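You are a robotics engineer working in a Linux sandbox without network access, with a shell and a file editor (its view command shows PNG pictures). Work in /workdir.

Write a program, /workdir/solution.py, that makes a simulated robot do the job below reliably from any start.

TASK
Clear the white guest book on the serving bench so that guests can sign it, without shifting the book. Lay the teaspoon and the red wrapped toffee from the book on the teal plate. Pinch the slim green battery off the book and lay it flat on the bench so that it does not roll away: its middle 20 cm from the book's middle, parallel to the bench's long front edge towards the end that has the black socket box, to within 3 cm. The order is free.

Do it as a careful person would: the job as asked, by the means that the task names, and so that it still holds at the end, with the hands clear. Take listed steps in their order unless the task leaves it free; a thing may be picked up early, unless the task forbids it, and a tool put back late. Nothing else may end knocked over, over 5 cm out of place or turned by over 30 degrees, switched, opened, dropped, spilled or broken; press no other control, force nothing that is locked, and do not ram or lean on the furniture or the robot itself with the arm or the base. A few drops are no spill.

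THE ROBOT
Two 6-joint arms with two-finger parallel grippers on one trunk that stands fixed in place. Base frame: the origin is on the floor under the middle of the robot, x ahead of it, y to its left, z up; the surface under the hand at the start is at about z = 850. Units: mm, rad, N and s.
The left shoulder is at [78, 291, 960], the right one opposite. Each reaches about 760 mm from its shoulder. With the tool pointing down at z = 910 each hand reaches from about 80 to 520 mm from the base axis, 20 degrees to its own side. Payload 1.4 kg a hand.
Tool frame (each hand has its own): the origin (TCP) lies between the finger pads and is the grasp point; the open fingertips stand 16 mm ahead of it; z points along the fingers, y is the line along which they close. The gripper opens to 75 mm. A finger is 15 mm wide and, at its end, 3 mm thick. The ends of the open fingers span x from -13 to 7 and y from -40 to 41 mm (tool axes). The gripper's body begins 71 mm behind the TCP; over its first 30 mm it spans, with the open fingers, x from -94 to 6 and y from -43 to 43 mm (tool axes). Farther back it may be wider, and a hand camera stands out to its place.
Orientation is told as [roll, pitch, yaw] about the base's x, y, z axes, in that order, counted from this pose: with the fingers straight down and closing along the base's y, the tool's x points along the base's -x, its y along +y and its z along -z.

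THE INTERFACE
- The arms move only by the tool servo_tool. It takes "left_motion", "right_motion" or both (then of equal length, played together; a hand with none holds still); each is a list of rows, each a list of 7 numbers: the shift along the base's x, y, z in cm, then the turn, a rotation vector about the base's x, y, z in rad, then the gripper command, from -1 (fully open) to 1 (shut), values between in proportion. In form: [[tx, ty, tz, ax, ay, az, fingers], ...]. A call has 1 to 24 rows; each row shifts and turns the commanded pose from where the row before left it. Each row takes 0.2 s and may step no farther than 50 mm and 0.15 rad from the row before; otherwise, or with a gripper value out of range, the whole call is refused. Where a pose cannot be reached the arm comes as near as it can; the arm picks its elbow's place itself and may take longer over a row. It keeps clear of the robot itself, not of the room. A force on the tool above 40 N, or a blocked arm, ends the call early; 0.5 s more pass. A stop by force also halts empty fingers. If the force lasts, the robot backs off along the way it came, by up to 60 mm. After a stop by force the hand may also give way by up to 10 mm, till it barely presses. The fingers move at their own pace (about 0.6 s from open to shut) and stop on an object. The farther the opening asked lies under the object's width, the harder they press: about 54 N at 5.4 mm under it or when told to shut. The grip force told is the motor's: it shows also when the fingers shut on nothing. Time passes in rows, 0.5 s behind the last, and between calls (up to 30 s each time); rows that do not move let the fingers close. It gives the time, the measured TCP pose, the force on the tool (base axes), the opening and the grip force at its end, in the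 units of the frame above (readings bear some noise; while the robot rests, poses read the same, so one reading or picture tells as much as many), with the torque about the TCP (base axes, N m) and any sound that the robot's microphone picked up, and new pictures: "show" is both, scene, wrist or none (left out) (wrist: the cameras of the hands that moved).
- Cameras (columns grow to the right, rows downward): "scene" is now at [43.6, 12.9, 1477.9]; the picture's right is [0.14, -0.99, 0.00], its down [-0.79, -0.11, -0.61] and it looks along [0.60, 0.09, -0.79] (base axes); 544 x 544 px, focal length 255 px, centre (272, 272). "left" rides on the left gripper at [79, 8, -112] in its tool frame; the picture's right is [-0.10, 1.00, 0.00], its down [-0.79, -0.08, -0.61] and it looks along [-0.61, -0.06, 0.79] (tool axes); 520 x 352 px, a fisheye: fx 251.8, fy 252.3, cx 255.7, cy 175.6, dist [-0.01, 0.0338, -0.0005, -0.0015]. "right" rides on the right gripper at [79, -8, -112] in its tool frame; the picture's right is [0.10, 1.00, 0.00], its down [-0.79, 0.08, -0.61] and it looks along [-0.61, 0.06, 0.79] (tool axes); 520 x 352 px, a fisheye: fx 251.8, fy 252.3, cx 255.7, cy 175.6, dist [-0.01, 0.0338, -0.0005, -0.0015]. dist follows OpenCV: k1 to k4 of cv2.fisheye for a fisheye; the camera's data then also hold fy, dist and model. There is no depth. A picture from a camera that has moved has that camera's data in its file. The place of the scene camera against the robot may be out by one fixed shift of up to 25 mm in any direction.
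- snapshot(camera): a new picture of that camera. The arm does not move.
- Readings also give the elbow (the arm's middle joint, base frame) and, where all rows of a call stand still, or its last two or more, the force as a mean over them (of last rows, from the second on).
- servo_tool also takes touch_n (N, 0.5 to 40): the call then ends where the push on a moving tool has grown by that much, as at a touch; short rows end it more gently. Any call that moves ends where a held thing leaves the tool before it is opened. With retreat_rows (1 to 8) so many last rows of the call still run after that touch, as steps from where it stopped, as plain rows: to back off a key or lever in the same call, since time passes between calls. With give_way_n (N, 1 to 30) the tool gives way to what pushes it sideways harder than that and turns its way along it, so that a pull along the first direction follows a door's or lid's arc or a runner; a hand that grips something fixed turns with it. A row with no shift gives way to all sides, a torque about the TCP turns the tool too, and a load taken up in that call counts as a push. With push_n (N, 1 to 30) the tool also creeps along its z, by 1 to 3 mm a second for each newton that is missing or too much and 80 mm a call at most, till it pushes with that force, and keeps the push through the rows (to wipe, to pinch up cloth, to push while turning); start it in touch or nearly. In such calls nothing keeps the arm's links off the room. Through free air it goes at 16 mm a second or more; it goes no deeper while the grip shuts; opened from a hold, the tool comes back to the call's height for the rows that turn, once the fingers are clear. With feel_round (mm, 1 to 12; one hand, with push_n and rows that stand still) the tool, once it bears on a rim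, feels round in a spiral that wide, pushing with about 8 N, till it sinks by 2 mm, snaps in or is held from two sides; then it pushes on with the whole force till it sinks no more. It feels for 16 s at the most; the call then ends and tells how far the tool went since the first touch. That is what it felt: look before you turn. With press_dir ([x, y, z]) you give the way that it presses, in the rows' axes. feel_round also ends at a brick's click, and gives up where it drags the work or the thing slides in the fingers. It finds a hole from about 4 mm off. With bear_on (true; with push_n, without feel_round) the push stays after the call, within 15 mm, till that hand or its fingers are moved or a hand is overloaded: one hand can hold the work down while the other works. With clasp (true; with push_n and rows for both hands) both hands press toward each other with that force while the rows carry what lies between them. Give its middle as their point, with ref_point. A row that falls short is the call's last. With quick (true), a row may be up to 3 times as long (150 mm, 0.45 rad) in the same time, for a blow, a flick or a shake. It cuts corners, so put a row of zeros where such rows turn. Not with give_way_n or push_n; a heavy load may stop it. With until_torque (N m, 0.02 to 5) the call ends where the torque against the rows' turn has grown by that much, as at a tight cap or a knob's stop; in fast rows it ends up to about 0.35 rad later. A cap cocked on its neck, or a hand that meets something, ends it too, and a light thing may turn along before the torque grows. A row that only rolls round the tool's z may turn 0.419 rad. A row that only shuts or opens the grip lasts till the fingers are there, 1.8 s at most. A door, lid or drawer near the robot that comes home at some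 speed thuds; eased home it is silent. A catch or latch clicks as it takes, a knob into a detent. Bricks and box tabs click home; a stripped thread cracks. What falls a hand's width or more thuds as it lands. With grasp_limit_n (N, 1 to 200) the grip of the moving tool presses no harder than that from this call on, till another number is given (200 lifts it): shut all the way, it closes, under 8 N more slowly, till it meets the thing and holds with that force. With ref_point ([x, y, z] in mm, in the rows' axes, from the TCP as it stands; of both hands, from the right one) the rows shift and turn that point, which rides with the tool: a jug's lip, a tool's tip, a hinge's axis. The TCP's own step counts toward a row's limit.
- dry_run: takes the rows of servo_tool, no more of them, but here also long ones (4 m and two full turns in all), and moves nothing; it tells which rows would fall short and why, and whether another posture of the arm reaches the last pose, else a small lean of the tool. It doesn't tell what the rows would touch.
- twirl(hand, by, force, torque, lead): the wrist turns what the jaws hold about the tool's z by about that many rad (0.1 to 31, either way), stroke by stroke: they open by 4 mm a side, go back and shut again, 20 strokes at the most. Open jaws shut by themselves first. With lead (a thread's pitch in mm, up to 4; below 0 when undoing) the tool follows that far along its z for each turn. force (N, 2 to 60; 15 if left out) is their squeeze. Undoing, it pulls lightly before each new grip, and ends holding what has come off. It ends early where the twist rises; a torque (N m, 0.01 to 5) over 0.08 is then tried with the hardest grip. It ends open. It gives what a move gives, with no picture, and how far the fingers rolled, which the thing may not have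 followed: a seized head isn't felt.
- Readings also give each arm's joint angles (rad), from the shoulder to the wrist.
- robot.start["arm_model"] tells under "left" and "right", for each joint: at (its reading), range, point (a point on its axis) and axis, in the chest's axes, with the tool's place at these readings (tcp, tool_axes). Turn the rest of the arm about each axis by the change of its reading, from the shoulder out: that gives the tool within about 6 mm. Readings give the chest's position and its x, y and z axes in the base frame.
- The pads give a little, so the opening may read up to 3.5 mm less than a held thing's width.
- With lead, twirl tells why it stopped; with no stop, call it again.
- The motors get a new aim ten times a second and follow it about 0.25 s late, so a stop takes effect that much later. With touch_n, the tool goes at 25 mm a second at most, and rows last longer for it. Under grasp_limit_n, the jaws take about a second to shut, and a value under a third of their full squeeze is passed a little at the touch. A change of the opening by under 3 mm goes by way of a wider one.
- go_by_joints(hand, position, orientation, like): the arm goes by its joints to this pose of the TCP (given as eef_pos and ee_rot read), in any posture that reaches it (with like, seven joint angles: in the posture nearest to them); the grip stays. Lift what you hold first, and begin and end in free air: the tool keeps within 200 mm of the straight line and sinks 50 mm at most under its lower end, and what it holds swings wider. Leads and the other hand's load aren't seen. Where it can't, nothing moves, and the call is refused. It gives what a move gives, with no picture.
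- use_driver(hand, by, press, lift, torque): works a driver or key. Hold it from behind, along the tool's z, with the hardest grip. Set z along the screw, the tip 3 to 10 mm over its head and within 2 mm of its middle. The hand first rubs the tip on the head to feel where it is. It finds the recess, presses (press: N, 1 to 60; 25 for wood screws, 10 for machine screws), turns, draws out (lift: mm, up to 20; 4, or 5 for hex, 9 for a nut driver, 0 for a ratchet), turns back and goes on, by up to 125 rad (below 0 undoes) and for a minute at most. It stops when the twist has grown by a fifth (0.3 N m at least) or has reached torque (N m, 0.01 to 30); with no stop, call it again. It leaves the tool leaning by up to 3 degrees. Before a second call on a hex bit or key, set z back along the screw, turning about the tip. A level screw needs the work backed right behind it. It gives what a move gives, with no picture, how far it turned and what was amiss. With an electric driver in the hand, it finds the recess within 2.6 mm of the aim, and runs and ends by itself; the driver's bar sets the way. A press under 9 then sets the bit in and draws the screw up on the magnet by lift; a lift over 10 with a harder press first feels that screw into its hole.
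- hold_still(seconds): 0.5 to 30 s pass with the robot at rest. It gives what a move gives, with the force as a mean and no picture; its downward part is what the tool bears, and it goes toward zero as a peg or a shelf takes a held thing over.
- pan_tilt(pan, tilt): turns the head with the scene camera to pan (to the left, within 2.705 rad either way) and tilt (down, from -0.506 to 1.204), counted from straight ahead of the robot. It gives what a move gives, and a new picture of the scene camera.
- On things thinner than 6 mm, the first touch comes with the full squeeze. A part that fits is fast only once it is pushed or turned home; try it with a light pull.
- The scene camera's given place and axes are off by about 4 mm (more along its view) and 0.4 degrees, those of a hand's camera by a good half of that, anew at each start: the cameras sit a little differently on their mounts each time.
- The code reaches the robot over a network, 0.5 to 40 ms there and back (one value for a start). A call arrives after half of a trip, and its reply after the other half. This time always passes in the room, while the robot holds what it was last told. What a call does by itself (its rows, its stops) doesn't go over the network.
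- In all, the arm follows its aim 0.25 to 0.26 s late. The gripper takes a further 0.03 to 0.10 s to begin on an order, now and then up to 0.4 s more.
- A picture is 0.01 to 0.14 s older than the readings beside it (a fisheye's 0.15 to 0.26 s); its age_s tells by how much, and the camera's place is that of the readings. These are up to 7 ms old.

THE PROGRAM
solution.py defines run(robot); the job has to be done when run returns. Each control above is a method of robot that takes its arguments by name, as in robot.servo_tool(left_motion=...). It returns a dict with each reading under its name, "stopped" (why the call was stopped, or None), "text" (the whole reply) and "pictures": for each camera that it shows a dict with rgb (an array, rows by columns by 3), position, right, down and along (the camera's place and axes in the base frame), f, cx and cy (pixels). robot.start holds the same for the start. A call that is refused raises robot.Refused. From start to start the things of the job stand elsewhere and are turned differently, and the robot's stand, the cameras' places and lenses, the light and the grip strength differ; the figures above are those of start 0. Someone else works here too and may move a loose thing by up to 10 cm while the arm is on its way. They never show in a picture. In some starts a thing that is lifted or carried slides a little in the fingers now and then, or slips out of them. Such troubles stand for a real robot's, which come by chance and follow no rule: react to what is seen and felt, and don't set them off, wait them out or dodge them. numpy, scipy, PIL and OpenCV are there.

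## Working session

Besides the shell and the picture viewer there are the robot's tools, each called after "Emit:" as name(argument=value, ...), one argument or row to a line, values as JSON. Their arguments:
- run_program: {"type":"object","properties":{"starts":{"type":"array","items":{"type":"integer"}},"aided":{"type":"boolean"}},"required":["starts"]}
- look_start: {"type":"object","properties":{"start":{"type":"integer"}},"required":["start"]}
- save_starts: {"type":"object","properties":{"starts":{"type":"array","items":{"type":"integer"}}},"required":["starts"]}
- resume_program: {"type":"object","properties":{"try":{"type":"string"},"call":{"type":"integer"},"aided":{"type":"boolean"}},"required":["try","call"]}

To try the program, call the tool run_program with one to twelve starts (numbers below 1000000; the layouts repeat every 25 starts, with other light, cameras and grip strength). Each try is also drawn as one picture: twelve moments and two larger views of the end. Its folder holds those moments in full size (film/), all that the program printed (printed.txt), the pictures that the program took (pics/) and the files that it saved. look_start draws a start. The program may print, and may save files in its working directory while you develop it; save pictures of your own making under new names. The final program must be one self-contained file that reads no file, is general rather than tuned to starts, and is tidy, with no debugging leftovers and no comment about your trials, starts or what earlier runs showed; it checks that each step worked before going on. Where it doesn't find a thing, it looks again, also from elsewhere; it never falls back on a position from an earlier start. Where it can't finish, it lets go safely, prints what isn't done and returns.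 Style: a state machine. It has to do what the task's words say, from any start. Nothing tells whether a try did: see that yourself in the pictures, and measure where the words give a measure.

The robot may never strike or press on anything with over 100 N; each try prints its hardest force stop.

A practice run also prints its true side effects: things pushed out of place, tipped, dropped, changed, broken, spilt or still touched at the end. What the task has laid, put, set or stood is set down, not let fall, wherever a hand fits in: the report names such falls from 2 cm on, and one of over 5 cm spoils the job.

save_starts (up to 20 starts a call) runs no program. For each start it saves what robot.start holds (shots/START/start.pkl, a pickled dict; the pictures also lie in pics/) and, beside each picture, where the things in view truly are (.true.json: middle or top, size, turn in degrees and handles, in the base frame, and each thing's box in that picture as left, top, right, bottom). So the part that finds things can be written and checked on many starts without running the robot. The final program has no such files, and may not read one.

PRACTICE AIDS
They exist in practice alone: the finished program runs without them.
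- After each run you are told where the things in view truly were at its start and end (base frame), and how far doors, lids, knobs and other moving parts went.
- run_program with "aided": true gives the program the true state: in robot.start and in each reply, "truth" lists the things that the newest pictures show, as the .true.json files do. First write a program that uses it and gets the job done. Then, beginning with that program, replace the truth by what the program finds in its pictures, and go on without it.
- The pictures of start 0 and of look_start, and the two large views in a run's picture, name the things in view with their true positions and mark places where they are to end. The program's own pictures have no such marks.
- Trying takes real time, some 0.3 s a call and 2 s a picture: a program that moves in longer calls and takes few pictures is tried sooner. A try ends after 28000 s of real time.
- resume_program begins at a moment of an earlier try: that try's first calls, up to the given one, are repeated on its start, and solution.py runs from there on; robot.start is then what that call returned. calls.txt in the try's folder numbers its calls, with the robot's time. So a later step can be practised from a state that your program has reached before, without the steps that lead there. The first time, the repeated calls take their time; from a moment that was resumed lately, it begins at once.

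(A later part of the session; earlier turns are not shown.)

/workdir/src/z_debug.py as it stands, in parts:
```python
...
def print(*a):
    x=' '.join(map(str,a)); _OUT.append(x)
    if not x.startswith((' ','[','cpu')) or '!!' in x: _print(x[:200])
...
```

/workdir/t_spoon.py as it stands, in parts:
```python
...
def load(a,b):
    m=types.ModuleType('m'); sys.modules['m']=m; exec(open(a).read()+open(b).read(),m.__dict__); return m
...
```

```bash
cd /workdir && python3 - <<'E'
import pickle,numpy as np
d=pickle.load(open('runs/030_start59/log.pkl','rb'))
last=None
for i,(name,kw,rep) in enumerate(d['log'],1):
    T={t['name']:t for t in rep.get('truth',[])}
    if 'side plate' in T:
        c=T['side plate']['centre']
        print(i,round(rep['t'],1),name,list(rep['pictures']),'plate',c,T['side plate']['yaw'],'L',rep['left_eef_pos'],rep['left_finger_gap'],'R',rep['right_eef_pos'],'' if c==last else '<<<'); last=c
E
grep -v -e shift runs/030_start59/trace.txt | cut -c1-150 | sed -n 28,75p
```

```text
1 1.6 servo_tool [] plate [520.0, 189.0, 860.0] -17.0 L [397.8, 299.8, 935.5] 75.1 R [290.5, -170.7, 1035.0] <<<
2 3.0 servo_tool [] plate [520.0, 189.0, 860.0] -17.0 L [327.6, 299.4, 971.1] 75.1 R [290.5, -170.7, 1035.0] 
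3 4.9 servo_tool [] plate [520.0, 189.0, 860.0] -17.0 L [291.2, 450.0, 1010.9] 75.1 R [290.5, -170.7, 1035.0] 
4 7.7 servo_tool [] plate [520.0, 189.0, 860.0] -17.0 L [291.1, 450.5, 1010.9] 75.1 R [290.9, -449.4, 1009.0] 
5 8.8 pan_tilt ['scene'] plate [520.0, 189.0, 860.0] -17.0 L [291.1, 450.5, 1010.9] 75.1 R [290.9, -449.4, 1009.0] 
6 14.8 servo_tool [] plate [520.0, 189.0, 860.0] -17.0 L [291.4, 450.5, 1011.0] 75.1 R [500.1, -140.5, 954.2] 
7 16.6 servo_tool [] plate [520.0, 189.0, 860.0] -17.0 L [291.4, 450.5, 1011.0] 75.1 R [558.7, -117.1, 919.4] 
8 17.3 servo_tool ['right'] plate [520.0, 189.0, 860.0] -17.0 L [291.4, 450.5, 1011.0] 75.1 R [558.8, -117.3, 919.6] 
9 20.9 servo_tool [] plate [520.0, 189.0, 860.0] -17.0 L [291.5, 450.6, 1011.1] 75.1 R [549.7, -115.3, 899.2] 
10 21.6 servo_tool ['right'] plate [520.0, 189.0, 860.0] -17.0 L [291.5, 450.6, 1011.1] 75.1 R [549.7, -115.0, 899.4] 
11 24.2 servo_tool [] plate [520.0, 189.0, 860.0] -17.0 L [291.5, 450.7, 1011.1] 75.1 R [551.0, -114.2, 896.1] 
12 24.9 servo_tool [] plate [520.0, 189.0, 860.0] -17.0 L [291.5, 450.7, 1011.1] 75.1 R [549.5, -114.7, 889.0] 
13 25.7 servo_tool [] plate [520.0, 189.0, 860.0] -17.0 L [291.5, 450.7, 1011.1] 75.1 R [550.2, -114.4, 885.5] 
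14 26.4 servo_tool [] plate [520.0, 189.0, 860.0] -17.0 L [291.5, 450.7, 1011.1] 75.1 R [550.7, -113.9, 883.9] 
15 27.1 servo_tool [] plate [520.0, 189.0, 860.0] -17.0 L [291.5, 450.7, 1011.1] 75.1 R [549.6, -114.6, 880.6] 
16 27.9 servo_tool ['right'] plate [520.0, 189.0, 860.0] -17.0 L [291.5, 450.7, 1011.2] 75.1 R [549.5, -114.6, 880.4] 
17 32.7 servo_tool [] plate [520.0, 189.0, 860.0] -17.0 L [291.6, 450.8, 1011.2] 75.1 R [549.1, -113.4, 880.3] 
18 33.9 servo_tool [] plate [520.0, 189.0, 860.0] -17.0 L [291.6, 450.8, 1011.2] 75.1 R [549.7, -113.4, 894.8] 
19 36.6 servo_tool [] plate [520.0, 189.0, 860.0] -17.0 L [291.7, 450.8, 1011.2] 75.1 R [552.1, -255.0, 891.7] 
20 37.4 servo_tool ['right'] plate [520.0, 189.0, 860.0] -17.0 L [291.7, 450.8, 1011.2] 75.1 R [552.1, -255.0, 891.7] 
21 38.7 servo_tool [] plate [520.0, 189.0, 860.0] -17.0 L [291.7, 450.8, 1011.2] 75.1 R [550.7, -258.0, 884.3] 
22 39.5 servo_tool [] plate [520.0, 189.0, 860.0] -17.0 L [291.7, 450.8, 1011.2] 75.1 R [551.2, -258.4, 882.3] 
23 40.2 servo_tool [] plate [520.0, 189.0, 860.0] -17.0 L [291.7, 450.8, 1011.2] 75.1 R [552.7, -258.4, 881.4] 
24 40.9 servo_tool [] plate [520.0, 189.0, 860.0] -17.0 L [291.7, 450.9, 1011.2] 75.1 R [553.0, -258.3, 879.7] 
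25 41.6 servo_tool [] plate [520.0, 189.0, 860.0] -17.0 L [291.7, 450.9, 1011.2] 75.1 R [551.9, -258.2, 875.8] 
26 42.4 servo_tool [] plate [520.0, 189.0, 860.0] -17.0 L [291.7, 450.9, 1011.2] 75.1 R [552.2, -258.0, 875.3] 
27 43.1 servo_tool [] plate [520.0, 189.0, 860.0] -17.0 L [291.7, 450.9, 1011.3] 75.1 R [552.1, -258.2, 873.3] 
28 43.9 servo_tool [] plate [520.0, 189.0, 860.0] -17.0 L [291.7, 450.9, 1011.3] 75.1 R [553.3, -257.9, 873.2] 
29 44.6 servo_tool [] plate [520.0, 189.0, 860.0] -17.0 L [291.7, 450.9, 1011.3] 75.1 R [553.4, -257.9, 872.8] 
30 45.3 servo_tool [] plate [520.0, 189.0, 860.0] -17.0 L [291.7, 450.9, 1011.3] 75.1 R [552.8, -257.8, 870.5] 
31 46.0 servo_tool [] plate [520.0, 189.0, 860.0] -17.0 L [291.8, 450.9, 1011.3] 75.1 R [553.6, -258.3, 869.9] 
32 46.8 servo_tool [] plate [520.0, 189.0, 860.0] -17.0 L [291.8, 450.9, 1011.3] 75.1 R [553.2, -257.3, 868.2] 
33 47.5 servo_tool [] plate [520.0, 189.0, 860.0] -17.0 L [291.8, 450.9, 1011.3] 75.1 R [553.9, -257.7, 867.8] 
34 48.2 servo_tool [] plate [520.0, 189.0, 860.0] -17.0 L [291.8, 450.9, 1011.3] 75.1 R [554.9, -257.5, 867.9] 
35 49.0 servo_tool [] plate [520.0, 189.0, 860.0] -17.0 L [291.8, 450.9, 1011.3] 75.1 R [554.8, -257.7, 868.4] 
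36 50.7 servo_tool [] plate [520.0, 189.0, 860.0] -17.0 L [291.8, 450.9, 1011.3] 75.1 R [551.1, -257.0, 868.7] 
37 51.8 servo_tool [] plate [520.0, 189.0, 860.0] -17.0 L [291.8, 451.0, 1011.3] 75.1 R [552.5, -257.1, 872.6] 
38 53.8 servo_tool [] plate [520.0, 189.0, 860.0] -17.0 L [291.8, 451.0, 1011.3] 75.1 R [552.1, -257.0, 898.6] 
39 55.3 servo_tool [] plate [520.0, 189.0, 860.0] -17.0 L [291.8, 451.0, 1011.3] 75.1 R [551.8, -257.4, 934.3] 
40 56.7 servo_tool [] plate [520.0, 189.0, 860.0] -17.0 L [291.9, 451.0, 1011.3] 75.1 R [481.2, -262.4, 969.7] 
41 59.4 servo_tool [] plate [520.0, 189.0, 860.0] -17.0 L [291.9, 451.0, 1011.3] 75.1 R [279.7, -447.1, 1011.4] 
42 60.5 pan_tilt ['scene'] plate [520.0, 189.0, 860.0] -17.0 L [291.9, 451.0, 1011.3] 75.1 R [279.7, -447.1, 1011.4] 
43 67.1 servo_tool [] plate [520.0, 189.0, 860.0] -17.0 L [516.3, 39.8, 954.2] 75.1 R [279.8, -447.4, 1011.8] 
44 68.9 servo_tool [] plate [520.0, 189.0, 860.0] -17.0 L [570.4, 8.6, 925.7] 26.0 R [279.8, -447.4, 1011.9] 
45 69.6 servo_tool ['left'] plate [520.0, 189.0, 860.0] -17.0 L [570.4, 8.6, 925.9] 26.0 R [279.8, -447.4, 1011.9] 
46 72.5 servo_tool [] plate [520.0, 189.0, 860.0] -17.0 L [563.7, 20.7, 893.1] 26.0 R [280.1, -447.5, 1012.2] 
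47 73.3 servo_tool ['left'] plate [520.0, 189.0, 860.0] -17.0 L [563.8, 20.5, 893.3] 26.0 R [280.1, -447.5, 1012.2] 
48 74.9 servo_tool [] plate [520.0, 189.0, 860.0] -17.0 L [562.8, 20.1, 890.9] 26.0 R [280.2, -447.6, 1012.3] 
49 75.6 servo_tool [] plate [520.0, 189.0, 860.0] -17.0 L [563.3, 20.8, 886.5] 26.0 R [280.2, -447.6, 1012.3] 
50 76.4 servo_tool [] plate [520.0, 189.0, 860.0] -17.0 L [563.9, 21.0, 881.6] 26.0 R [280.2, -447.6, 1012.3] 
51 77.1 servo_tool [] plate [520.0, 189.0, 860.0] -17.0 L [563.6, 21.0, 876.6] 26.0 R [280.2, -447.6, 1012.4] 
52 77.8 servo_tool ['left'] plate [520.0, 189.0, 860.0] -17.0 L [563.2, 20.4, 876.6] 26.0 R [280.2, -447.7, 1012.4] 
53 79.6 servo_tool [] plate [520.0, 189.0, 860.0] -17.0 L [563.1, 21.1, 874.6] 26.0 R [280.2, -447.7, 1012.5] 
54 80.3 servo_tool ['left'] plate [520.0, 189.0, 860.0] -17.0 L [563.1, 21.2, 874.4] 26.0 R [280.2, -447.7, 1012.5] 
55 84.3 servo_tool [] plate [520.0, 189.0, 860.0] -17.0 L [563.6, 21.3, 873.7] 4.7 R [280.2, -447.8, 1012.7] 
56 86.1 servo_tool [] plate [520.0, 189.0, 860.0] -17.0 L [563.9, 21.5, 891.3] 4.7 R [280.3, -447.8, 1012.7] 
57 89.5 servo_tool [] plate [519.0, 248.0, 860.0] -20.0 L [532.6, 195.6, 896.9] 4.7 R [280.0, -448.1, 1012.6] <<<
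58 90.2 servo_tool ['left'] plate [519.0, 248.0, 860.0] -20.0 L [532.5, 195.6, 896.9] 4.7 R [280.0, -448.1, 1012.7] 
59 92.3 servo_tool [] plate [519.0, 248.0, 860.0] -20.0 L [529.0, 252.1, 892.6] 4.7 R [280.0, -448.1, 1012.7] 
60 93.1 servo_tool ['left'] plate [519.0, 248.0, 860.0] -20.0 L [529.0, 252.2, 892.5] 4.7 R [280.0, -448.1, 1012.8] 
61 94.5 servo_tool [] plate [519.0, 248.0, 860.0] -20.0 L [529.9, 249.9, 881.6] 4.7 R [280.0, -448.2, 1012.8] 
62 95.2 servo_tool [] plate [519.0, 248.0, 860.0] -20.0 L [529.9, 250.2, 877.5] 4.7 R [280.0, -448.2, 1012.8] 
63 96.0 servo_tool [] plate [519.0, 248.0, 860.0] -20.0 L [531.5, 250.1, 873.9] 4.7 R [280.0, -448.2, 1012.9] 
64 96.7 servo_tool [] plate [519.0, 248.0, 860.0] -20.0 L [530.5, 249.8, 870.5] 4.7 R [280.0, -448.2, 1012.9] 
65 97.4 servo_tool [] plate [519.0, 248.0, 860.0] -20.0 L [530.9, 249.9, 869.1] 4.7 R [280.0, -448.2, 1012.9] 
66 98.2 servo_tool [] plate [519.0, 248.0, 860.0] -20.0 L [531.6, 249.8, 867.4] 4.7 R [280.0, -448.2, 1012.9] 
67 98.9 servo_tool [] plate [519.0, 248.0, 860.0] -20.0 L [531.4, 250.0, 865.3] 4.7 R [280.0, -448.2, 1012.9] 
68 99.6 servo_tool [] plate [519.0, 248.0, 860.0] -20.0 L [531.7, 250.0, 865.0] 4.7 R [280.0, -448.2, 1013.0] 
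69 100.4 servo_tool [] plate [519.0, 248.0, 860.0] -20.0 L [531.7, 249.9, 864.0] 4.7 R [280.1, -448.2, 1013.0] 
70 101.1 servo_tool [] plate [519.0, 248.0, 860.0] -20.0 L [531.9, 249.8, 863.5] 4.7 R [280.1, -448.2, 1013.0] 
71 101.8 servo_tool [] plate [519.0, 248.0, 860.0] -20.0 L [532.9, 249.6, 863.2] 4.7 R [280.1, -448.2, 1013.0] 
72 102.5 servo_tool [] plate [519.0, 248.0, 860.0] -20.0 L [533.0, 249.8, 863.3] 4.7 R [280.1, -448.3, 1013.0] 
73 104.3 servo_tool [] plate [519.0, 248.0, 860.0] -20.0 L [533.0, 249.6, 863.3] 9.2 R [280.1, -448.3, 1013.1] 
74 105.4 servo_tool [] plate [519.0, 248.0, 860.0] -20.0 L [531.3, 249.3, 862.4] 18.1 R [280.1, -448.3, 1013.1] 
75 107.4 servo_tool [] plate [519.0, 248.0, 860.0] -20.0 L [531.8, 248.7, 887.5] 18.1 R [280.4, -448.3, 1013.4] 
76 108.9 servo_tool [] plate [519.0, 248.0, 860.0] -20.0 L [531.6, 248.9, 922.4] 18.1 R [280.4, -448.3, 1013.4] 
77 110.3 servo_tool [] plate [519.0, 248.0, 860.0] -20.0 L [462.9, 258.6, 959.0] 18.1 R [280.4, -448.3, 1013.4] 
78 113.0 servo_tool [] plate [519.0, 248.0, 860.0] -20.0 L [283.8, 462.4, 997.0] 75.1 R [280.4, -448.4, 1013.5] 
79 114.1 pan_tilt ['scene'] plate [519.0, 248.0, 860.0] -20.0 L [283.8, 462.4, 996.9] 75.1 R [280.4, -448.4, 1013.5] 
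80 122.7 servo_tool [] plate [519.0, 248.0, 860.0] -20.0 L [499.3, 0.0, 938.7] 75.1 R [280.4, -448.4, 1013.7] 
81 125.0 servo_tool [] plate [519.0, 248.0, 860.0] -20.0 L [549.0, -34.9, 904.9] 38.7 R [280.5, -448.4, 1013.7] 
82 126.5 servo_tool ['left'] plate [519.0, 248.0, 860.0] -20.0 L [548.8, -33.6, 901.3] 36.8 R [280.4, -448.5, 1013.8] 
83 127.3 servo_tool ['left'] plate [519.0, 248.0, 860.0] -20.0 L [548.4, -34.0, 902.4] 36.8 R [280.4, -448.4, 1013.8] 
84 128.0 servo_tool ['left'] plate [519.0, 248.0, 860.0] -20.0 L [548.4, -34.0, 902.4] 36.8 R [280.4, -448.4, 1013.8] 
85 129.9 servo_tool [] plate [519.0, 248.0, 860.0] -20.0 L [556.3, -35.5, 901.9] 36.8 R [280.4, -448.5, 1013.8] 
86 130.7 servo_tool ['left'] plate [519.0, 248.0, 860.0] -20.0 L [556.3, -35.5, 901.7] 36.8 R [280.4, -448.5, 1013.8] 
87 132.1 servo_tool [] plate [519.0, 248.0, 860.0] -20.0 L [556.5, -33.2, 895.9] 36.8 R [280.4, -448.5, 1013.9] 
88 132.8 servo_tool [] plate [519.0, 248.0, 860.0] -20.0 L [555.9, -31.8, 889.1] 36.8 R [280.4, -448.5, 1013.9] 
89 133.5 servo_tool [] plate [519.0, 248.0, 860.0] -20.0 L [555.6, -31.4, 883.3] 36.8 R [280.4, -448.5, 1013.9] 
90 134.2 servo_tool [] plate [519.0, 248.0, 860.0] -20.0 L [557.1, -33.1, 882.5] 36.8 R [280.4, -448.5, 1013.9] 
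91 135.0 servo_tool [] plate [519.0, 248.0, 860.0] -20.0 L [555.3, -31.4, 873.3] 36.8 R [280.4, -448.5, 1013.9] 
92 135.7 servo_tool ['left'] plate [519.0, 248.0, 860.0] -20.0 L [555.5, -31.0, 873.4] 36.8 R [280.4, -448.5, 1013.9] 
93 137.2 servo_tool [] plate [519.0, 248.0, 860.0] -20.0 L [555.5, -31.6, 873.1] 36.8 R [280.4, -448.5, 1013.9] 
94 138.0 servo_tool ['left'] plate [519.0, 248.0, 860.0] -20.0 L [555.4, -31.6, 873.0] 36.8 R [280.3, -448.3, 1013.8] 
95 141.9 servo_tool [] plate [519.0, 248.0, 860.0] -20.0 L [555.9, -31.3, 870.7] 14.1 R [280.3, -448.3, 1013.8] 
96 143.5 servo_tool [] plate [519.0, 248.0, 860.0] -20.0 L [555.8, -30.7, 889.3] 14.0 R [280.3, -448.3, 1013.8] 
97 147.9 servo_tool [] plate [519.0, 248.0, 860.0] -20.0 L [521.7, 207.9, 894.8] 14.0 R [280.4, -448.3, 1013.9] 
98 148.6 servo_tool ['left'] plate [519.0, 248.0, 860.0] -20.0 L [521.6, 207.9, 894.8] 14.0 R [280.4, -448.3, 1013.9] 
99 150.7 servo_tool [] plate [519.0, 248.0, 860.0] -20.0 L [520.3, 207.6, 881.7] 14.0 R [280.3, -448.3, 1013.9] 
100 151.4 servo_tool [] plate [519.0, 248.0, 860.0] -20.0 L [520.1, 207.2, 880.3] 14.0 R [280.3, -448.3, 1013.9] 
101 152.2 servo_tool [] plate [519.0, 248.0, 860.0] -20.0 L [522.4, 206.8, 879.1] 14.0 R [280.3, -448.3, 1013.9] 
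102 152.9 servo_tool [] plate [519.0, 248.0, 860.0] -20.0 L [521.2, 206.6, 875.4] 14.0 R [280.4, -448.3, 1014.0] 
103 153.6 servo_tool [] plate [519.0, 248.0, 860.0] -20.0 L [520.8, 206.7, 872.3] 14.0 R [280.3, -448.3, 1014.0] 
104 154.4 servo_tool [] plate [519.0, 248.0, 860.0] -20.0 L [521.6, 207.1, 870.8] 14.0 R [280.3, -448.3, 1014.0] 
105 155.1 servo_tool [] plate [519.0, 248.0, 860.0] -20.0 L [520.5, 207.2, 868.0] 14.0 R [280.3, -448.3, 1014.0] 
106 155.8 servo_tool [] plate [519.0, 248.0, 860.0] -20.0 L [520.6, 207.3, 866.7] 14.0 R [280.3, -448.3, 1014.0] 
107 156.6 servo_tool [] plate [519.0, 248.0, 860.0] -20.0 L [520.5, 206.5, 864.4] 14.0 R [280.3, -448.3, 1014.0] 
108 157.3 servo_tool [] plate [519.0, 248.0, 860.0] -20.0 L [521.3, 206.9, 864.0] 14.0 R [280.3, -448.3, 1014.0] 
109 158.0 servo_tool [] plate [519.0, 248.0, 860.0] -20.0 L [522.4, 206.8, 863.8] 14.0 R [280.3, -448.3, 1014.0] 
110 158.8 servo_tool [] plate [519.0, 248.0, 860.0] -20.0 L [522.5, 206.7, 863.9] 14.0 R [280.3, -448.3, 1014.0] 
111 160.5 servo_tool [] plate [519.0, 248.0, 860.0] -20.0 L [521.4, 206.8, 863.5] 19.4 R [280.3, -448.3, 1014.0] 
112 161.6 servo_tool [] plate [519.0, 248.0, 860.0] -20.0 L [520.4, 207.4, 862.9] 28.6 R [280.3, -448.3, 1014.1] 
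113 163.6 servo_tool [] plate [519.0, 248.0, 860.0] -20.0 L [521.7, 206.7, 888.0] 28.6 R [280.4, -448.3, 1014.1] 
114 164.3 servo_tool ['left'] plate [519.0, 248.0, 860.0] -20.0 L [521.8, 206.6, 888.1] 28.6 R [280.4, -448.4, 1014.1] 
115 167.7 servo_tool [] plate [519.0, 248.0, 860.0] -20.0 L [468.1, 251.0, 887.7] 2.9 R [280.4, -448.4, 1014.2] 
116 168.5 servo_tool ['left'] plate [519.0, 248.0, 860.0] -20.0 L [468.1, 251.1, 887.6] 2.9 R [280.4, -448.4, 1014.2] 
117 169.7 servo_tool [] plate [519.0, 248.0, 860.0] -20.0 L [468.0, 252.0, 886.8] 2.9 R [280.4, -448.4, 1014.2] 
118 170.5 servo_tool [] plate [519.0, 248.0, 860.0] -20.0 L [467.8, 251.7, 885.1] 2.9 R [280.4, -448.4, 1014.2] 
119 171.2 servo_tool [] plate [519.0, 248.0, 860.0] -20.0 L [468.6, 251.7, 883.7] 2.9 R [280.5, -448.4, 1014.2] 
120 171.9 servo_tool [] plate [519.0, 248.0, 860.0] -20.0 L [468.6, 251.9, 881.8] 2.9 R [280.5, -448.4, 1014.2] 
121 172.7 servo_tool [] plate [519.0, 248.0, 860.0] -20.0 L [468.9, 252.0, 879.9] 2.9 R [280.5, -448.4, 1014.3] 
122 173.4 servo_tool [] plate [519.0, 248.0, 860.0] -20.0 L [467.7, 252.1, 875.6] 2.9 R [280.5, -448.4, 1014.3] 
123 174.1 servo_tool [] plate [519.0, 248.0, 860.0] -20.0 L [468.3, 251.7, 872.1] 2.9 R [280.5, -448.4, 1014.3] 
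124 174.8 servo_tool [] plate [519.0, 248.0, 860.0] -20.0 L [467.9, 251.9, 869.0] 2.9 R [280.5, -448.4, 1014.3] 
125 175.6 servo_tool [] plate [519.0, 248.0, 860.0] -20.0 L [467.2, 251.9, 867.2] 2.9 R [280.5, -448.4, 1014.3] 
126 176.3 servo_tool [] plate [519.0, 248.0, 860.0] -20.0 L [467.7, 251.9, 865.2] 2.9 R [280.5, -448.4, 1014.3] 
127 177.0 servo_tool [] plate [519.0, 248.0, 860.0] -20.0 L [467.5, 251.7, 862.4] 2.9 R [280.5, -448.5, 1014.3] 
128 177.8 servo_tool [] plate [519.0, 248.0, 860.0] -20.0 L [468.8, 251.6, 862.6] 3.1 R [280.4, -448.5, 1014.4] 
129 178.5 servo_tool [] plate [519.0, 248.0, 860.0] -20.0 L [470.4, 251.7, 862.4] 3.1 R [280.4, -448.5, 1014.4] 
130 179.2 servo_tool [] plate [519.0, 248.0, 860.0] -20.0 L [470.3, 251.6, 862.5] 3.1 R [280.4, -448.5, 1014.4] 
131 181.2 servo_tool [] plate [519.0, 248.0, 860.0] -20.0 L [471.6, 250.6, 888.8] 3.1 R [280.4, -448.5, 1014.4] 
132 182.7 servo_tool [] plate [519.0, 248.0, 860.0] -20.0 L [472.0, 250.3, 922.7] 3.1 R [280.4, -448.5, 1014.4] 
133 184.1 servo_tool [] plate [519.0, 248.0, 860.0] -20.0 L [404.1, 261.4, 959.5] 3.1 R [280.4, -448.5, 1014.4] 
134 186.7 servo_tool [] plate [519.0, 248.0, 860.0] -20.0 L [283.8, 462.1, 996.2] 74.8 R [280.5, -448.5, 1014.5] 
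135 187.7 pan_tilt ['scene'] plate [519.0, 248.0, 860.0] -20.0 L [283.8, 462.2, 996.2] 74.8 R [280.5, -448.5, 1014.5] 
[37.4 #20] SET_DOWN
      move [562.0, -261.0, 888.0] err [-1.2, -0.4, -2.1] [-0.2, 0.1, 0.2] elbow 1.31
      touch True z-expected [2.9, -0.1, -1.0] [3.9, 3.8, 3.4, 1.1, 0.5, -1.2, -1.6, -1.5, -1.0]
[49.0 #35] RELEASE
      move [563.0, -260.0, 900.0] err [-0.4, 0.1, 1.0] [-0.0, 0.4, -0.1] elbow 1.28
[53.8 #38] SURVEY
      move [562.0, -260.0, 936.0] err [-0.3, -0.4, 0.3] [0.0, -0.2, 0.1] elbow 1.16
      move [492.0, -266.0, 971.0] err [-0.8, 0.5, 0.7] [-0.0, -0.1, 0.1] elbow 1.48
      move [290.0, -450.0, 1010.0] err [-0.3, -0.2, 3.4] [-0.0, -0.2, 0.4] elbow 1.71
    survey book [564.9, -60.6] edge 0.5 136.6 bat [557.5, -256.1] 0.1 z850 s0.00 (true [562.0, -257.0, 857.0] -1 tilt 13) | tea [556.5, 14.8] 0.1 z861
[60.5 #42] CHOOSE
    plan teaspoon left along 10 aside 0 yaw 0.0 open 25.8 clear 5.5 tilt [37.0, 37.0] goal [534.9, 182.4] 0.1 cost 8.9
[60.5 #42] APPROACH
      move [518.0, 39.0, 955.0] err [-1.3, 0.9, -0.8] [-0.2, 0.7, -0.1] elbow 1.13
      move [570.0, 9.0, 920.0] err [0.7, -0.6, 5.7] [-0.5, -0.5, 0.0] elbow 0.64
    look 45 [3.3, -12.3, 10.6] [-4.3, -2.6, -1.9] plate [-36.9, 243.9] 59 26 off 2  
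    sight tea [553.7, 15.2] -0.0 z861 s0.68 (true [556.0, 15.0, 868.0] 0 tilt 0) | bat [557.5, -256.1] 0.1 z850 s0.00 (true [562.0, -257.0, 857.0] -1 
    plan teaspoon left along 10 aside 0 yaw 0.0 open 25.8 clear 5.5 tilt [37.0, 37.0] goal [534.1, 183.3] -0.0 cost 8.9
[69.6 #45] STRADDLE
      move [567.0, 10.0, 906.0] err [0.0, -1.2, -2.4] [0.3, 0.1, -0.0] elbow 0.62
    look 47 [2.9, -10.3, 7.4] [-4.6, -2.4, -1.4] plate [-37.9, 243.7] 61 32 off 3  
    sight tea [553.0, 15.5] 0.2 z861 s0.61 (true [556.0, 15.0, 868.0] 0 tilt 0) | bat [557.5, -256.1] 0.1 z850 s0.00 (true [562.0, -257.0, 857.0] -1 t
      creep True err [0.3, 0.7, -0.1]
    look 52 [4.6, -11.1, 8.1] [-4.6, -2.4, -1.4] plate [-36.7, 244.3] 61 31 off 3  
    sight tea [554.0, 15.7] 1.1 z861 s0.56 (true [556.0, 15.0, 868.0] 0 tilt 0) | bat [557.5, -256.1] 0.1 z850 s0.00 (true [562.0, -257.0, 857.0] -1 t
[77.8 #52] PINCH
    look 54 [4.3, -11.6, 8.3] [-4.6, -2.4, -1.5] plate [-36.5, 244.5] 61 31 off 2  
    sight tea [554.3, 15.4] 0.7 z861 s0.53 (true [556.0, 15.0, 868.0] 0 tilt 0) | bat [557.5, -256.1] 0.1 z850 s0.00 (true [562.0, -257.0, 857.0] -1 t
      fingers 0.0 gap 4.7 25.5 [567.9, 9.7, 882.0]
[84.3 #55] CARRY
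      move [568.0, 10.0, 908.0] err [0.3, 0.2, -8.1] [0.4, 0.6, 0.1] elbow 0.55
      move [538.0, 183.0, 908.0] err [-1.5, 0.8, -2.5] [-0.1, 0.5, 0.1] elbow 1.57
    look 58 [4.9, -12.7, 12.0] [-3.4, -4.3, -1.5] plate [-39.5, 300.2] 55 39 off 0  
      move [535.0, 239.0, 905.0] err [-1.4, 0.6, -0.8] [0.2, 0.3, -0.1] elbow 1.64
    look 60 [6.2, -11.7, 12.7] [-2.7, -4.8, -1.6] plate [-37.6, 299.3] 47 49 off 0  
[93.1 #60] SET_DOWN
      move [537.0, 238.0, 894.0] err [-1.1, 0.3, -0.0] [0.1, 0.4, -0.1] elbow 1.64
      touch True z-expected [2.0, 0.2, -1.3] [5.9, 4.5, 2.8, 0.7, 0.4, -0.6, -1.1, -1.4, -1.3]
[102.5 #72] RELEASE
      move [537.0, 238.0, 900.0] err [0.5, -0.6, 0.1] [-0.1, 0.0, -0.1] elbow 1.62
[107.4 #75] SURVEY
      move [538.0, 237.0, 936.0] err [-0.2, 0.2, -0.9] [0.0, 0.2, 0.1] elbow 1.52
      move [468.0, 246.0, 971.0] err [0.7, 0.6, 0.7] [-0.1, -0.3, -0.2] elbow 1.76
      move [290.0, 450.0, 1010.0] err [-0.0, 0.7, -0.3] [-0.0, 0.3, -0.0] elbow 1.7
    survey book [564.6, -60.1] edge 0.0 136.0 tea [526.5, 242.9] -0.7 z856 s0.00 (true [527.0, 247.0, 863.0] -1 tilt 5) | bat [557.8, -256.1] 0.5 z850
[114.1 #79] CHOOSE
    plan toffee left along 0 aside 0 yaw -180.0 open 37.0 clear 3.3 tilt [47.0, 37.0] goal [527.5, 194.6] -178.6 cost 14.7
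[114.1 #79] APPROACH
```

```bash
cd /workdir && ls runs/030_start59 && python3 - <<'E'
import pickle,numpy as np,glob,os
for r in sorted(glob.glob('runs/0[23]*')):
    if not os.path.exists(r+'/log.pkl'): continue
    d=pickle.load(open(r+'/log.pkl','rb')); last=None; prev=None
    for i,(name,kw,rep) in enumerate(d['log'],1):
        T={t['name']:t for t in rep.get('truth',[])}
        if 'side plate' in T:
            c=np.r_[T['side plate']['centre'][:2],T['side plate']['yaw']]
            if last is not None and np.abs(c-last)[:2].max()>8:
                P={t['name']:t for t in prev.get('truth',[])}
                f=lambda t:(t.get('centre'),t.get('yaw'),t.get('tilt'))
                print(r[5:],i,'plate',last,'by',c-last,'L',prev['left_eef_pos'],'->',rep['left_eef_pos'],rep['left_finger_gap'],'spoon',f(P.get('teaspoon',{})),'->',f(T.get('teaspoon',{})))
            last=c
        prev=rep
E
```

```text
calls.txt
film
film.png
log.pkl
pics
printed.txt
solution.py
trace.txt
025_start11 116 plate [477. 250.  11.] by [-19.  78.  -7.] L [464.1, 127.4, 882.6] -> [431.4, 217.8, 884.0] 7.8 spoon ([516.0, 149.0, 866.0], 17.0, 1) -> ([481.0, 236.0, 863.0], 18.0, 6)
025_start11 119 plate [456. 329.   3.] by [-19.  75.   3.] L [428.5, 218.6, 896.2] -> [412.7, 299.2, 898.7] 7.8 spoon ([478.0, 237.0, 874.0], 18.0, 8) -> ([463.0, 314.0, 878.0], 17.0, 6)
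025_start21 93 plate [549. 260.  73.] by [-10.  69.  15.] L [474.1, 154.5, 892.5] -> [490.8, 250.1, 898.4] 8.3 spoon ([541.0, 155.0, 871.0], 0.0, 10) -> ([556.0, 239.0, 872.0], -9.0, 15)
027_start11 26 plate [477. 250.  11.] by [50. 50.  2.] L [517.0, 148.4, 916.0] -> [517.1, 148.3, 916.7] 0.0 spoon ([502.0, 153.0, 857.0], 7.0, 18) -> ([502.0, 153.0, 857.0], 7.0, 18)
027_start14 50 plate [ 476.  251. -151.] by [ 24. -59.  -1.] L [528.7, 90.3, 920.3] -> [470.8, 120.0, 961.2] 25.9 spoon ([517.0, 79.0, 868.0], -1.0, 5) -> ([517.0, 79.0, 868.0], -1.0, 5)
030_start59 57 plate [520. 189. -17.] by [-1. 59. -3.] L [563.9, 21.5, 891.3] -> [532.6, 195.6, 896.9] 4.7 spoon ([554.0, 16.0, 884.0], 0.0, 1) -> ([527.0, 191.0, 896.0], -1.0, 3)
```

```bash
cd /workdir && python3 - <<'E'
import pickle,numpy as np
d=pickle.load(open('runs/030_start59/log.pkl','rb'))
rows=d['log'][56][1]['left_motion']
print(np.round(d['log'][55][1]['left_motion'],3)); print(np.round(rows,3)); print(np.cumsum(np.array(rows)[:,:3],0).round(2)[:,2])
for i in (54,55,56): print(d['log'][i][2]['left_joint angles'],d['log'][i][2]['left_wrist_force'])
open('solution.py','w').write(f'''
ROWS={rows}
def show(r):
    T={{t['name']:t for t in r['truth']}}
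    print(r['left_eef_pos'],r['left_wrist_force'],'plate',T['side plate']['centre'],'spoon',T['teaspoon']['centre'],T['teaspoon']['tilt'])
def run(robot):
    show(robot.servo_tool(left_motion=[[0,0,.5,0,0,0,1]]*5))
    show(robot.servo_tool(left_motion=ROWS))
''')
E
sed -n 55,58p runs/030_start59/calls.txt | cut -c1-200
```

```text
[[ 0.096 -0.062  0.735 -0.002 -0.004 -0.     1.   ]
 [-0.081  0.054 -0.171  0.006  0.01   0.     1.   ]
 [ 0.001 -0.     0.641  0.    -0.    -0.     1.   ]
 [ 0.    -0.     0.641  0.    -0.    -0.     1.   ]
 [-0.     0.     0.469 -0.     0.     0.     1.   ]
 [-0.002  0.001  0.171  0.    -0.    -0.     1.   ]]
[[ 1.570e-01  3.400e-01  3.430e-01 -8.000e-03 -6.000e-03 -4.000e-03
   1.000e+00]
 [-1.200e-01  6.460e-01  2.400e-02 -0.000e+00 -1.000e-03 -0.000e+00
   1.000e+00]
 [-1.910e-01  1.039e+00  3.900e-02 -0.000e+00 -1.000e-03 -1.000e-03
   1.000e+00]
 [-2.500e-01  1.378e+00  5.400e-02 -1.000e-03 -2.000e-03 -1.000e-03
   1.000e+00]
 [-2.970e-01  1.647e+00  6.600e-02 -1.000e-03 -2.000e-03 -1.000e-03
   1.000e+00]
 [-3.290e-01  1.835e+00  7.400e-02 -1.000e-03 -2.000e-03 -1.000e-03
   1.000e+00]
 [-3.450e-01  1.930e+00  7.900e-02 -1.000e-03 -2.000e-03 -1.000e-03
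   1.000e+00]
 [-3.430e-01  1.929e+00  8.000e-02 -1.000e-03 -2.000e-03 -1.000e-03
   1.000e+00]
 [-3.250e-01  1.831e+00  7.700e-02 -1.000e-03 -2.000e-03 -1.000e-03
   1.000e+00]
 [-2.910e-01  1.642e+00  6.900e-02 -1.000e-03 -2.000e-03 -1.000e-03
   1.000e+00]
 [-2.430e-01  1.371e+00  5.800e-02 -0.000e+00 -2.000e-03 -1.000e-03
   1.000e+00]
 [-1.820e-01  1.031e+00  4.400e-02 -0.000e+00 -1.000e-03 -1.000e-03
   1.000e+00]
 [-1.130e-01  6.400e-01  2.700e-02 -0.000e+00 -1.000e-03 -0.000e+00
   1.000e+00]
 [-3.900e-02  2.170e-01  9.000e-03 -0.000e+00 -0.000e+00 -0.000e+00
   1.000e+00]]
[0.34 0.37 0.41 0.46 0.53 0.6  0.68 0.76 0.84 0.9  0.96 1.01 1.03 1.04]
[0.583, 1.052, 0.0, 0.717, 0.901, 1.962, 0.496] [-4.6, 3.2, -0.4]
[0.581, 1.1, 0.0, 0.552, 1.031, 1.962, 0.496] [2.2, -1.9, 0.6]
[0.278, 0.517, 0.0, 1.566, 0.499, 1.801, 0.211] [4.3, -1.6, -1.0]
55 84.3 s servo_tool
56 86.1 s servo_tool
57 89.5 s servo_tool
58 90.2 s servo_tool
```

Emit:
resume_program(
  try="030_start59",
  call=56,
  aided=true,
)

```text
start 59: the program ran to its end; ended at 91 s after 2 calls; force stops 0; side effects: teaspoon is still touched; picture: runs/031_start59/film.png
truly, at the start (base frame, mm): teaspoon middle [556.0, 15.0, 868.0], turned 0.0 degrees; side plate middle [520.0, 189.0, 860.0], turned -17.0 degrees; wrapped toffee middle [556.0, -40.0, 867.0], turned 0.0 degrees; aa battery middle [556.0, -115.0, 868.0], turned 0.0 degrees; serving bench left end top [560.0, -50.0, 850.0], turned 0.0 degrees; guest book middle [556.0, -55.0, 855.0], turned 0.0 degrees; kitchen scale middle [810.0, 295.0, 859.0], turned -90.0 degrees
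truly, at the end (base frame, mm): teaspoon middle [490.0, 201.0, 877.0], turned -1.0 degrees; side plate middle [520.0, 189.0, 860.0], turned -17.0 degrees; wrapped toffee middle [556.0, -40.0, 867.0], turned 0.0 degrees; aa battery middle [560.0, -256.0, 857.0], turned 0.0 degrees; serving bench left end top [560.0, -50.0, 850.0], turned 0.0 degrees; kitchen scale tare button middle [724.0, 240.0, 869.0], slid to -0.0 (shut 0.0, open 2.0); guest book middle [556.0, -55.0, 855.0], turned 0.0 degrees; kitchen scale middle [810.0, 295.0, 859.0], turned -90.0 degrees; white lantern door middle [852.0, 120.0, 942.0], turned to 0.0 degrees (shut 0.0, open 120.0); battery candle middle [900.0, 120.0, 897.0], turned 0.0 degrees; white lantern middle [900.0, 120.0, 977.0], turned -90.0 degrees; left serving bench door middle [441.0, 143.0, 450.0], turned to 0.0 degrees (shut 0.0, open 108.0)
truly, parts that move: top serving bench drawer slides from 0 (shut) to 638 (open) mm: 0 at the start, 0 to 0 on the way, 0 at the end; white lantern door turns from 0 (shut) to 120 (open) degrees: 0 at the start, 0 to 0 on the way, 0 at the end; white lantern carry ring turns from 0 (shut) to 95 (open) degrees: 0 at the start, 0 to 0 on the way, 0 at the end; left serving bench door turns from 0 (shut) to 108 (open) degrees: 0 at the start, 0 to 0 on the way, 0 at the end; kitchen scale tare button slides from 0 (shut) to 2 (open) mm: -0 at the start, -0 to -0 on the way, -0 at the end
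[556.8, 25.8, 897.8] [5.2, -3.5, -1.7] plate [520.0, 189.0, 860.0] spoon [562.0, 11.0, 927.0] 3
[529.1, 196.7, 914.2] [-1.3, 0.5, -3.6] plate [520.0, 189.0, 860.0] spoon [490.0, 201.0, 877.0] 7
```

```bash
cd /workdir && ls runs/031_start59 runs/031_start59/film; python3 -c "
import cv2; im=cv2.imread('runs/031_start59/film.png'); print(im.shape); cv2.imwrite('pics/ov.png',cv2.resize(im,None,fx=.75,fy=.75,interpolation=cv2.INTER_AREA))"
```

```text
runs/031_start59:
calls.txt
film
film.png
printed.txt
solution.py

runs/031_start59/film:
00_0s.png
01_8s.png
02_21s.png
03_26s.png
04_39s.png
05_44s.png
06_55s.png
07_60s.png
08_73s.png
09_78s.png
10_91s.png
11_91s.png
(1000, 1280, 3)
```

View /workdir/pics/ov.png

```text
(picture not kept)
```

```bash
cd /workdir && python3 - <<'E'
import pickle,numpy as np
d=pickle.load(open('runs/030_start59/log.pkl','rb'))
rows=d['log'][56][1]['left_motion']
for i in (54,55,56,57):
    r=d['log'][i][2]; T={t['name']:t for t in r['truth']}
    print(i+1,r['left_eef_pos'],r['left_ee_rot'],T['teaspoon']['centre'],T['teaspoon']['tilt'])
open('solution.py','w').write(f'''
ROWS={rows}
def show(r):
    T={{t['name']:t for t in r['truth']}}
    print(r['left_eef_pos'],r['left_ee_rot'],r['left_joint angles'][3],'plate',T['side plate']['centre'][:2],'spoon',T['teaspoon']['centre'],T['teaspoon']['tilt'])
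def run(robot):
    show(robot.start)
    for a,b in ((0,4),(4,6),(6,7),(7,8),(8,10),(10,14)):
        show(robot.servo_tool(left_motion=ROWS[a:b],show='wrist'))
''')
E
```

```text
55 [563.6, 21.3, 873.7] [0.1, -0.595, -0.023] [556.0, 15.0, 868.0] 1
56 [563.9, 21.5, 891.3] [0.108, -0.585, -0.026] [554.0, 16.0, 884.0] 1
57 [532.6, 195.6, 896.9] [0.096, -0.594, -0.029] [527.0, 191.0, 896.0] 3
58 [532.5, 195.6, 896.9] [0.096, -0.594, -0.029] [527.0, 191.0, 896.0] 3
```

Emit:
resume_program(
  try="030_start59",
  call=56,
  aided=true,
)

```text
start 59: the program ran to its end; ended at 92 s after 6 calls; force stops 0; side effects: teaspoon is still touched; picture: runs/032_start59/film.png
truly, at the start (base frame, mm): teaspoon middle [556.0, 15.0, 868.0], turned 0.0 degrees; side plate middle [520.0, 189.0, 860.0], turned -17.0 degrees; wrapped toffee middle [556.0, -40.0, 867.0], turned 0.0 degrees; aa battery middle [556.0, -115.0, 868.0], turned 0.0 degrees; serving bench left end top [560.0, -50.0, 850.0], turned 0.0 degrees; guest book middle [556.0, -55.0, 855.0], turned 0.0 degrees; kitchen scale middle [810.0, 295.0, 859.0], turned -90.0 degrees
truly, at the end (base frame, mm): teaspoon middle [527.0, 191.0, 896.0], turned -1.0 degrees; side plate middle [520.0, 189.0, 860.0], turned -17.0 degrees; wrapped toffee middle [556.0, -40.0, 867.0], turned 0.0 degrees; aa battery middle [560.0, -256.0, 857.0], turned 0.0 degrees; serving bench left end top [560.0, -50.0, 850.0], turned 0.0 degrees; kitchen scale tare button middle [724.0, 240.0, 869.0], slid to -0.0 (shut 0.0, open 2.0); guest book middle [556.0, -55.0, 855.0], turned 0.0 degrees; kitchen scale middle [810.0, 295.0, 859.0], turned -90.0 degrees; white lantern door middle [852.0, 120.0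, 942.0], turned to 0.0 degrees (shut 0.0, open 120.0); battery candle middle [900.0, 120.0, 897.0], turned 0.0 degrees; white lantern middle [900.0, 120.0, 977.0], turned -90.0 degrees; white lantern carry ring middle [900.0, 120.0, 1112.0], turned to 0.0 degrees (shut 0.0, open 95.0)
truly, parts that move: kitchen scale tare button slides from 0 (shut) to 2 (open) mm: -0 at the start, -0 to -0 on the way, -0 at the end; white lantern door turns from 0 (shut) to 120 (open) degrees: 0 at the start, 0 to 0 on the way, 0 at the end; white lantern carry ring turns from 0 (shut) to 95 (open) degrees: 0 at the start, 0 to 0 on the way, 0 at the end; left serving bench door turns from 0 (shut) to 108 (open) degrees: 0 at the start, 0 to 0 on the way, 0 at the end
[564.3, 21.1, 891.7] [0.105, -0.588, -0.026] 0.559 plate [520.0, 189.0] spoon [555.0, 16.0, 886.0] 1
[559.8, 54.7, 892.4] [0.101, -0.595, -0.024] 0.929 plate [520.0, 189.0] spoon [538.0, 56.0, 868.0] 3
[548.8, 91.8, 886.9] [0.115, -0.572, -0.037] 1.157 plate [520.0, 189.0] spoon [543.0, 86.0, 884.0] 1
[547.7, 110.1, 892.9] [0.107, -0.585, -0.031] 1.246 plate [520.0, 189.0] spoon [542.0, 104.0, 890.0] 1
[543.9, 129.2, 893.1] [0.107, -0.581, -0.032] 1.328 plate [520.0, 189.0] spoon [538.0, 123.0, 891.0] 1
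[538.3, 163.4, 895.2] [0.106, -0.591, -0.037] 1.468 plate [520.0, 189.0] spoon [532.0, 158.0, 894.0] 2
[532.3, 195.5, 896.2] [0.105, -0.588, -0.036] 1.559 plate [520.0, 189.0] spoon [527.0, 191.0, 896.0] 2
```

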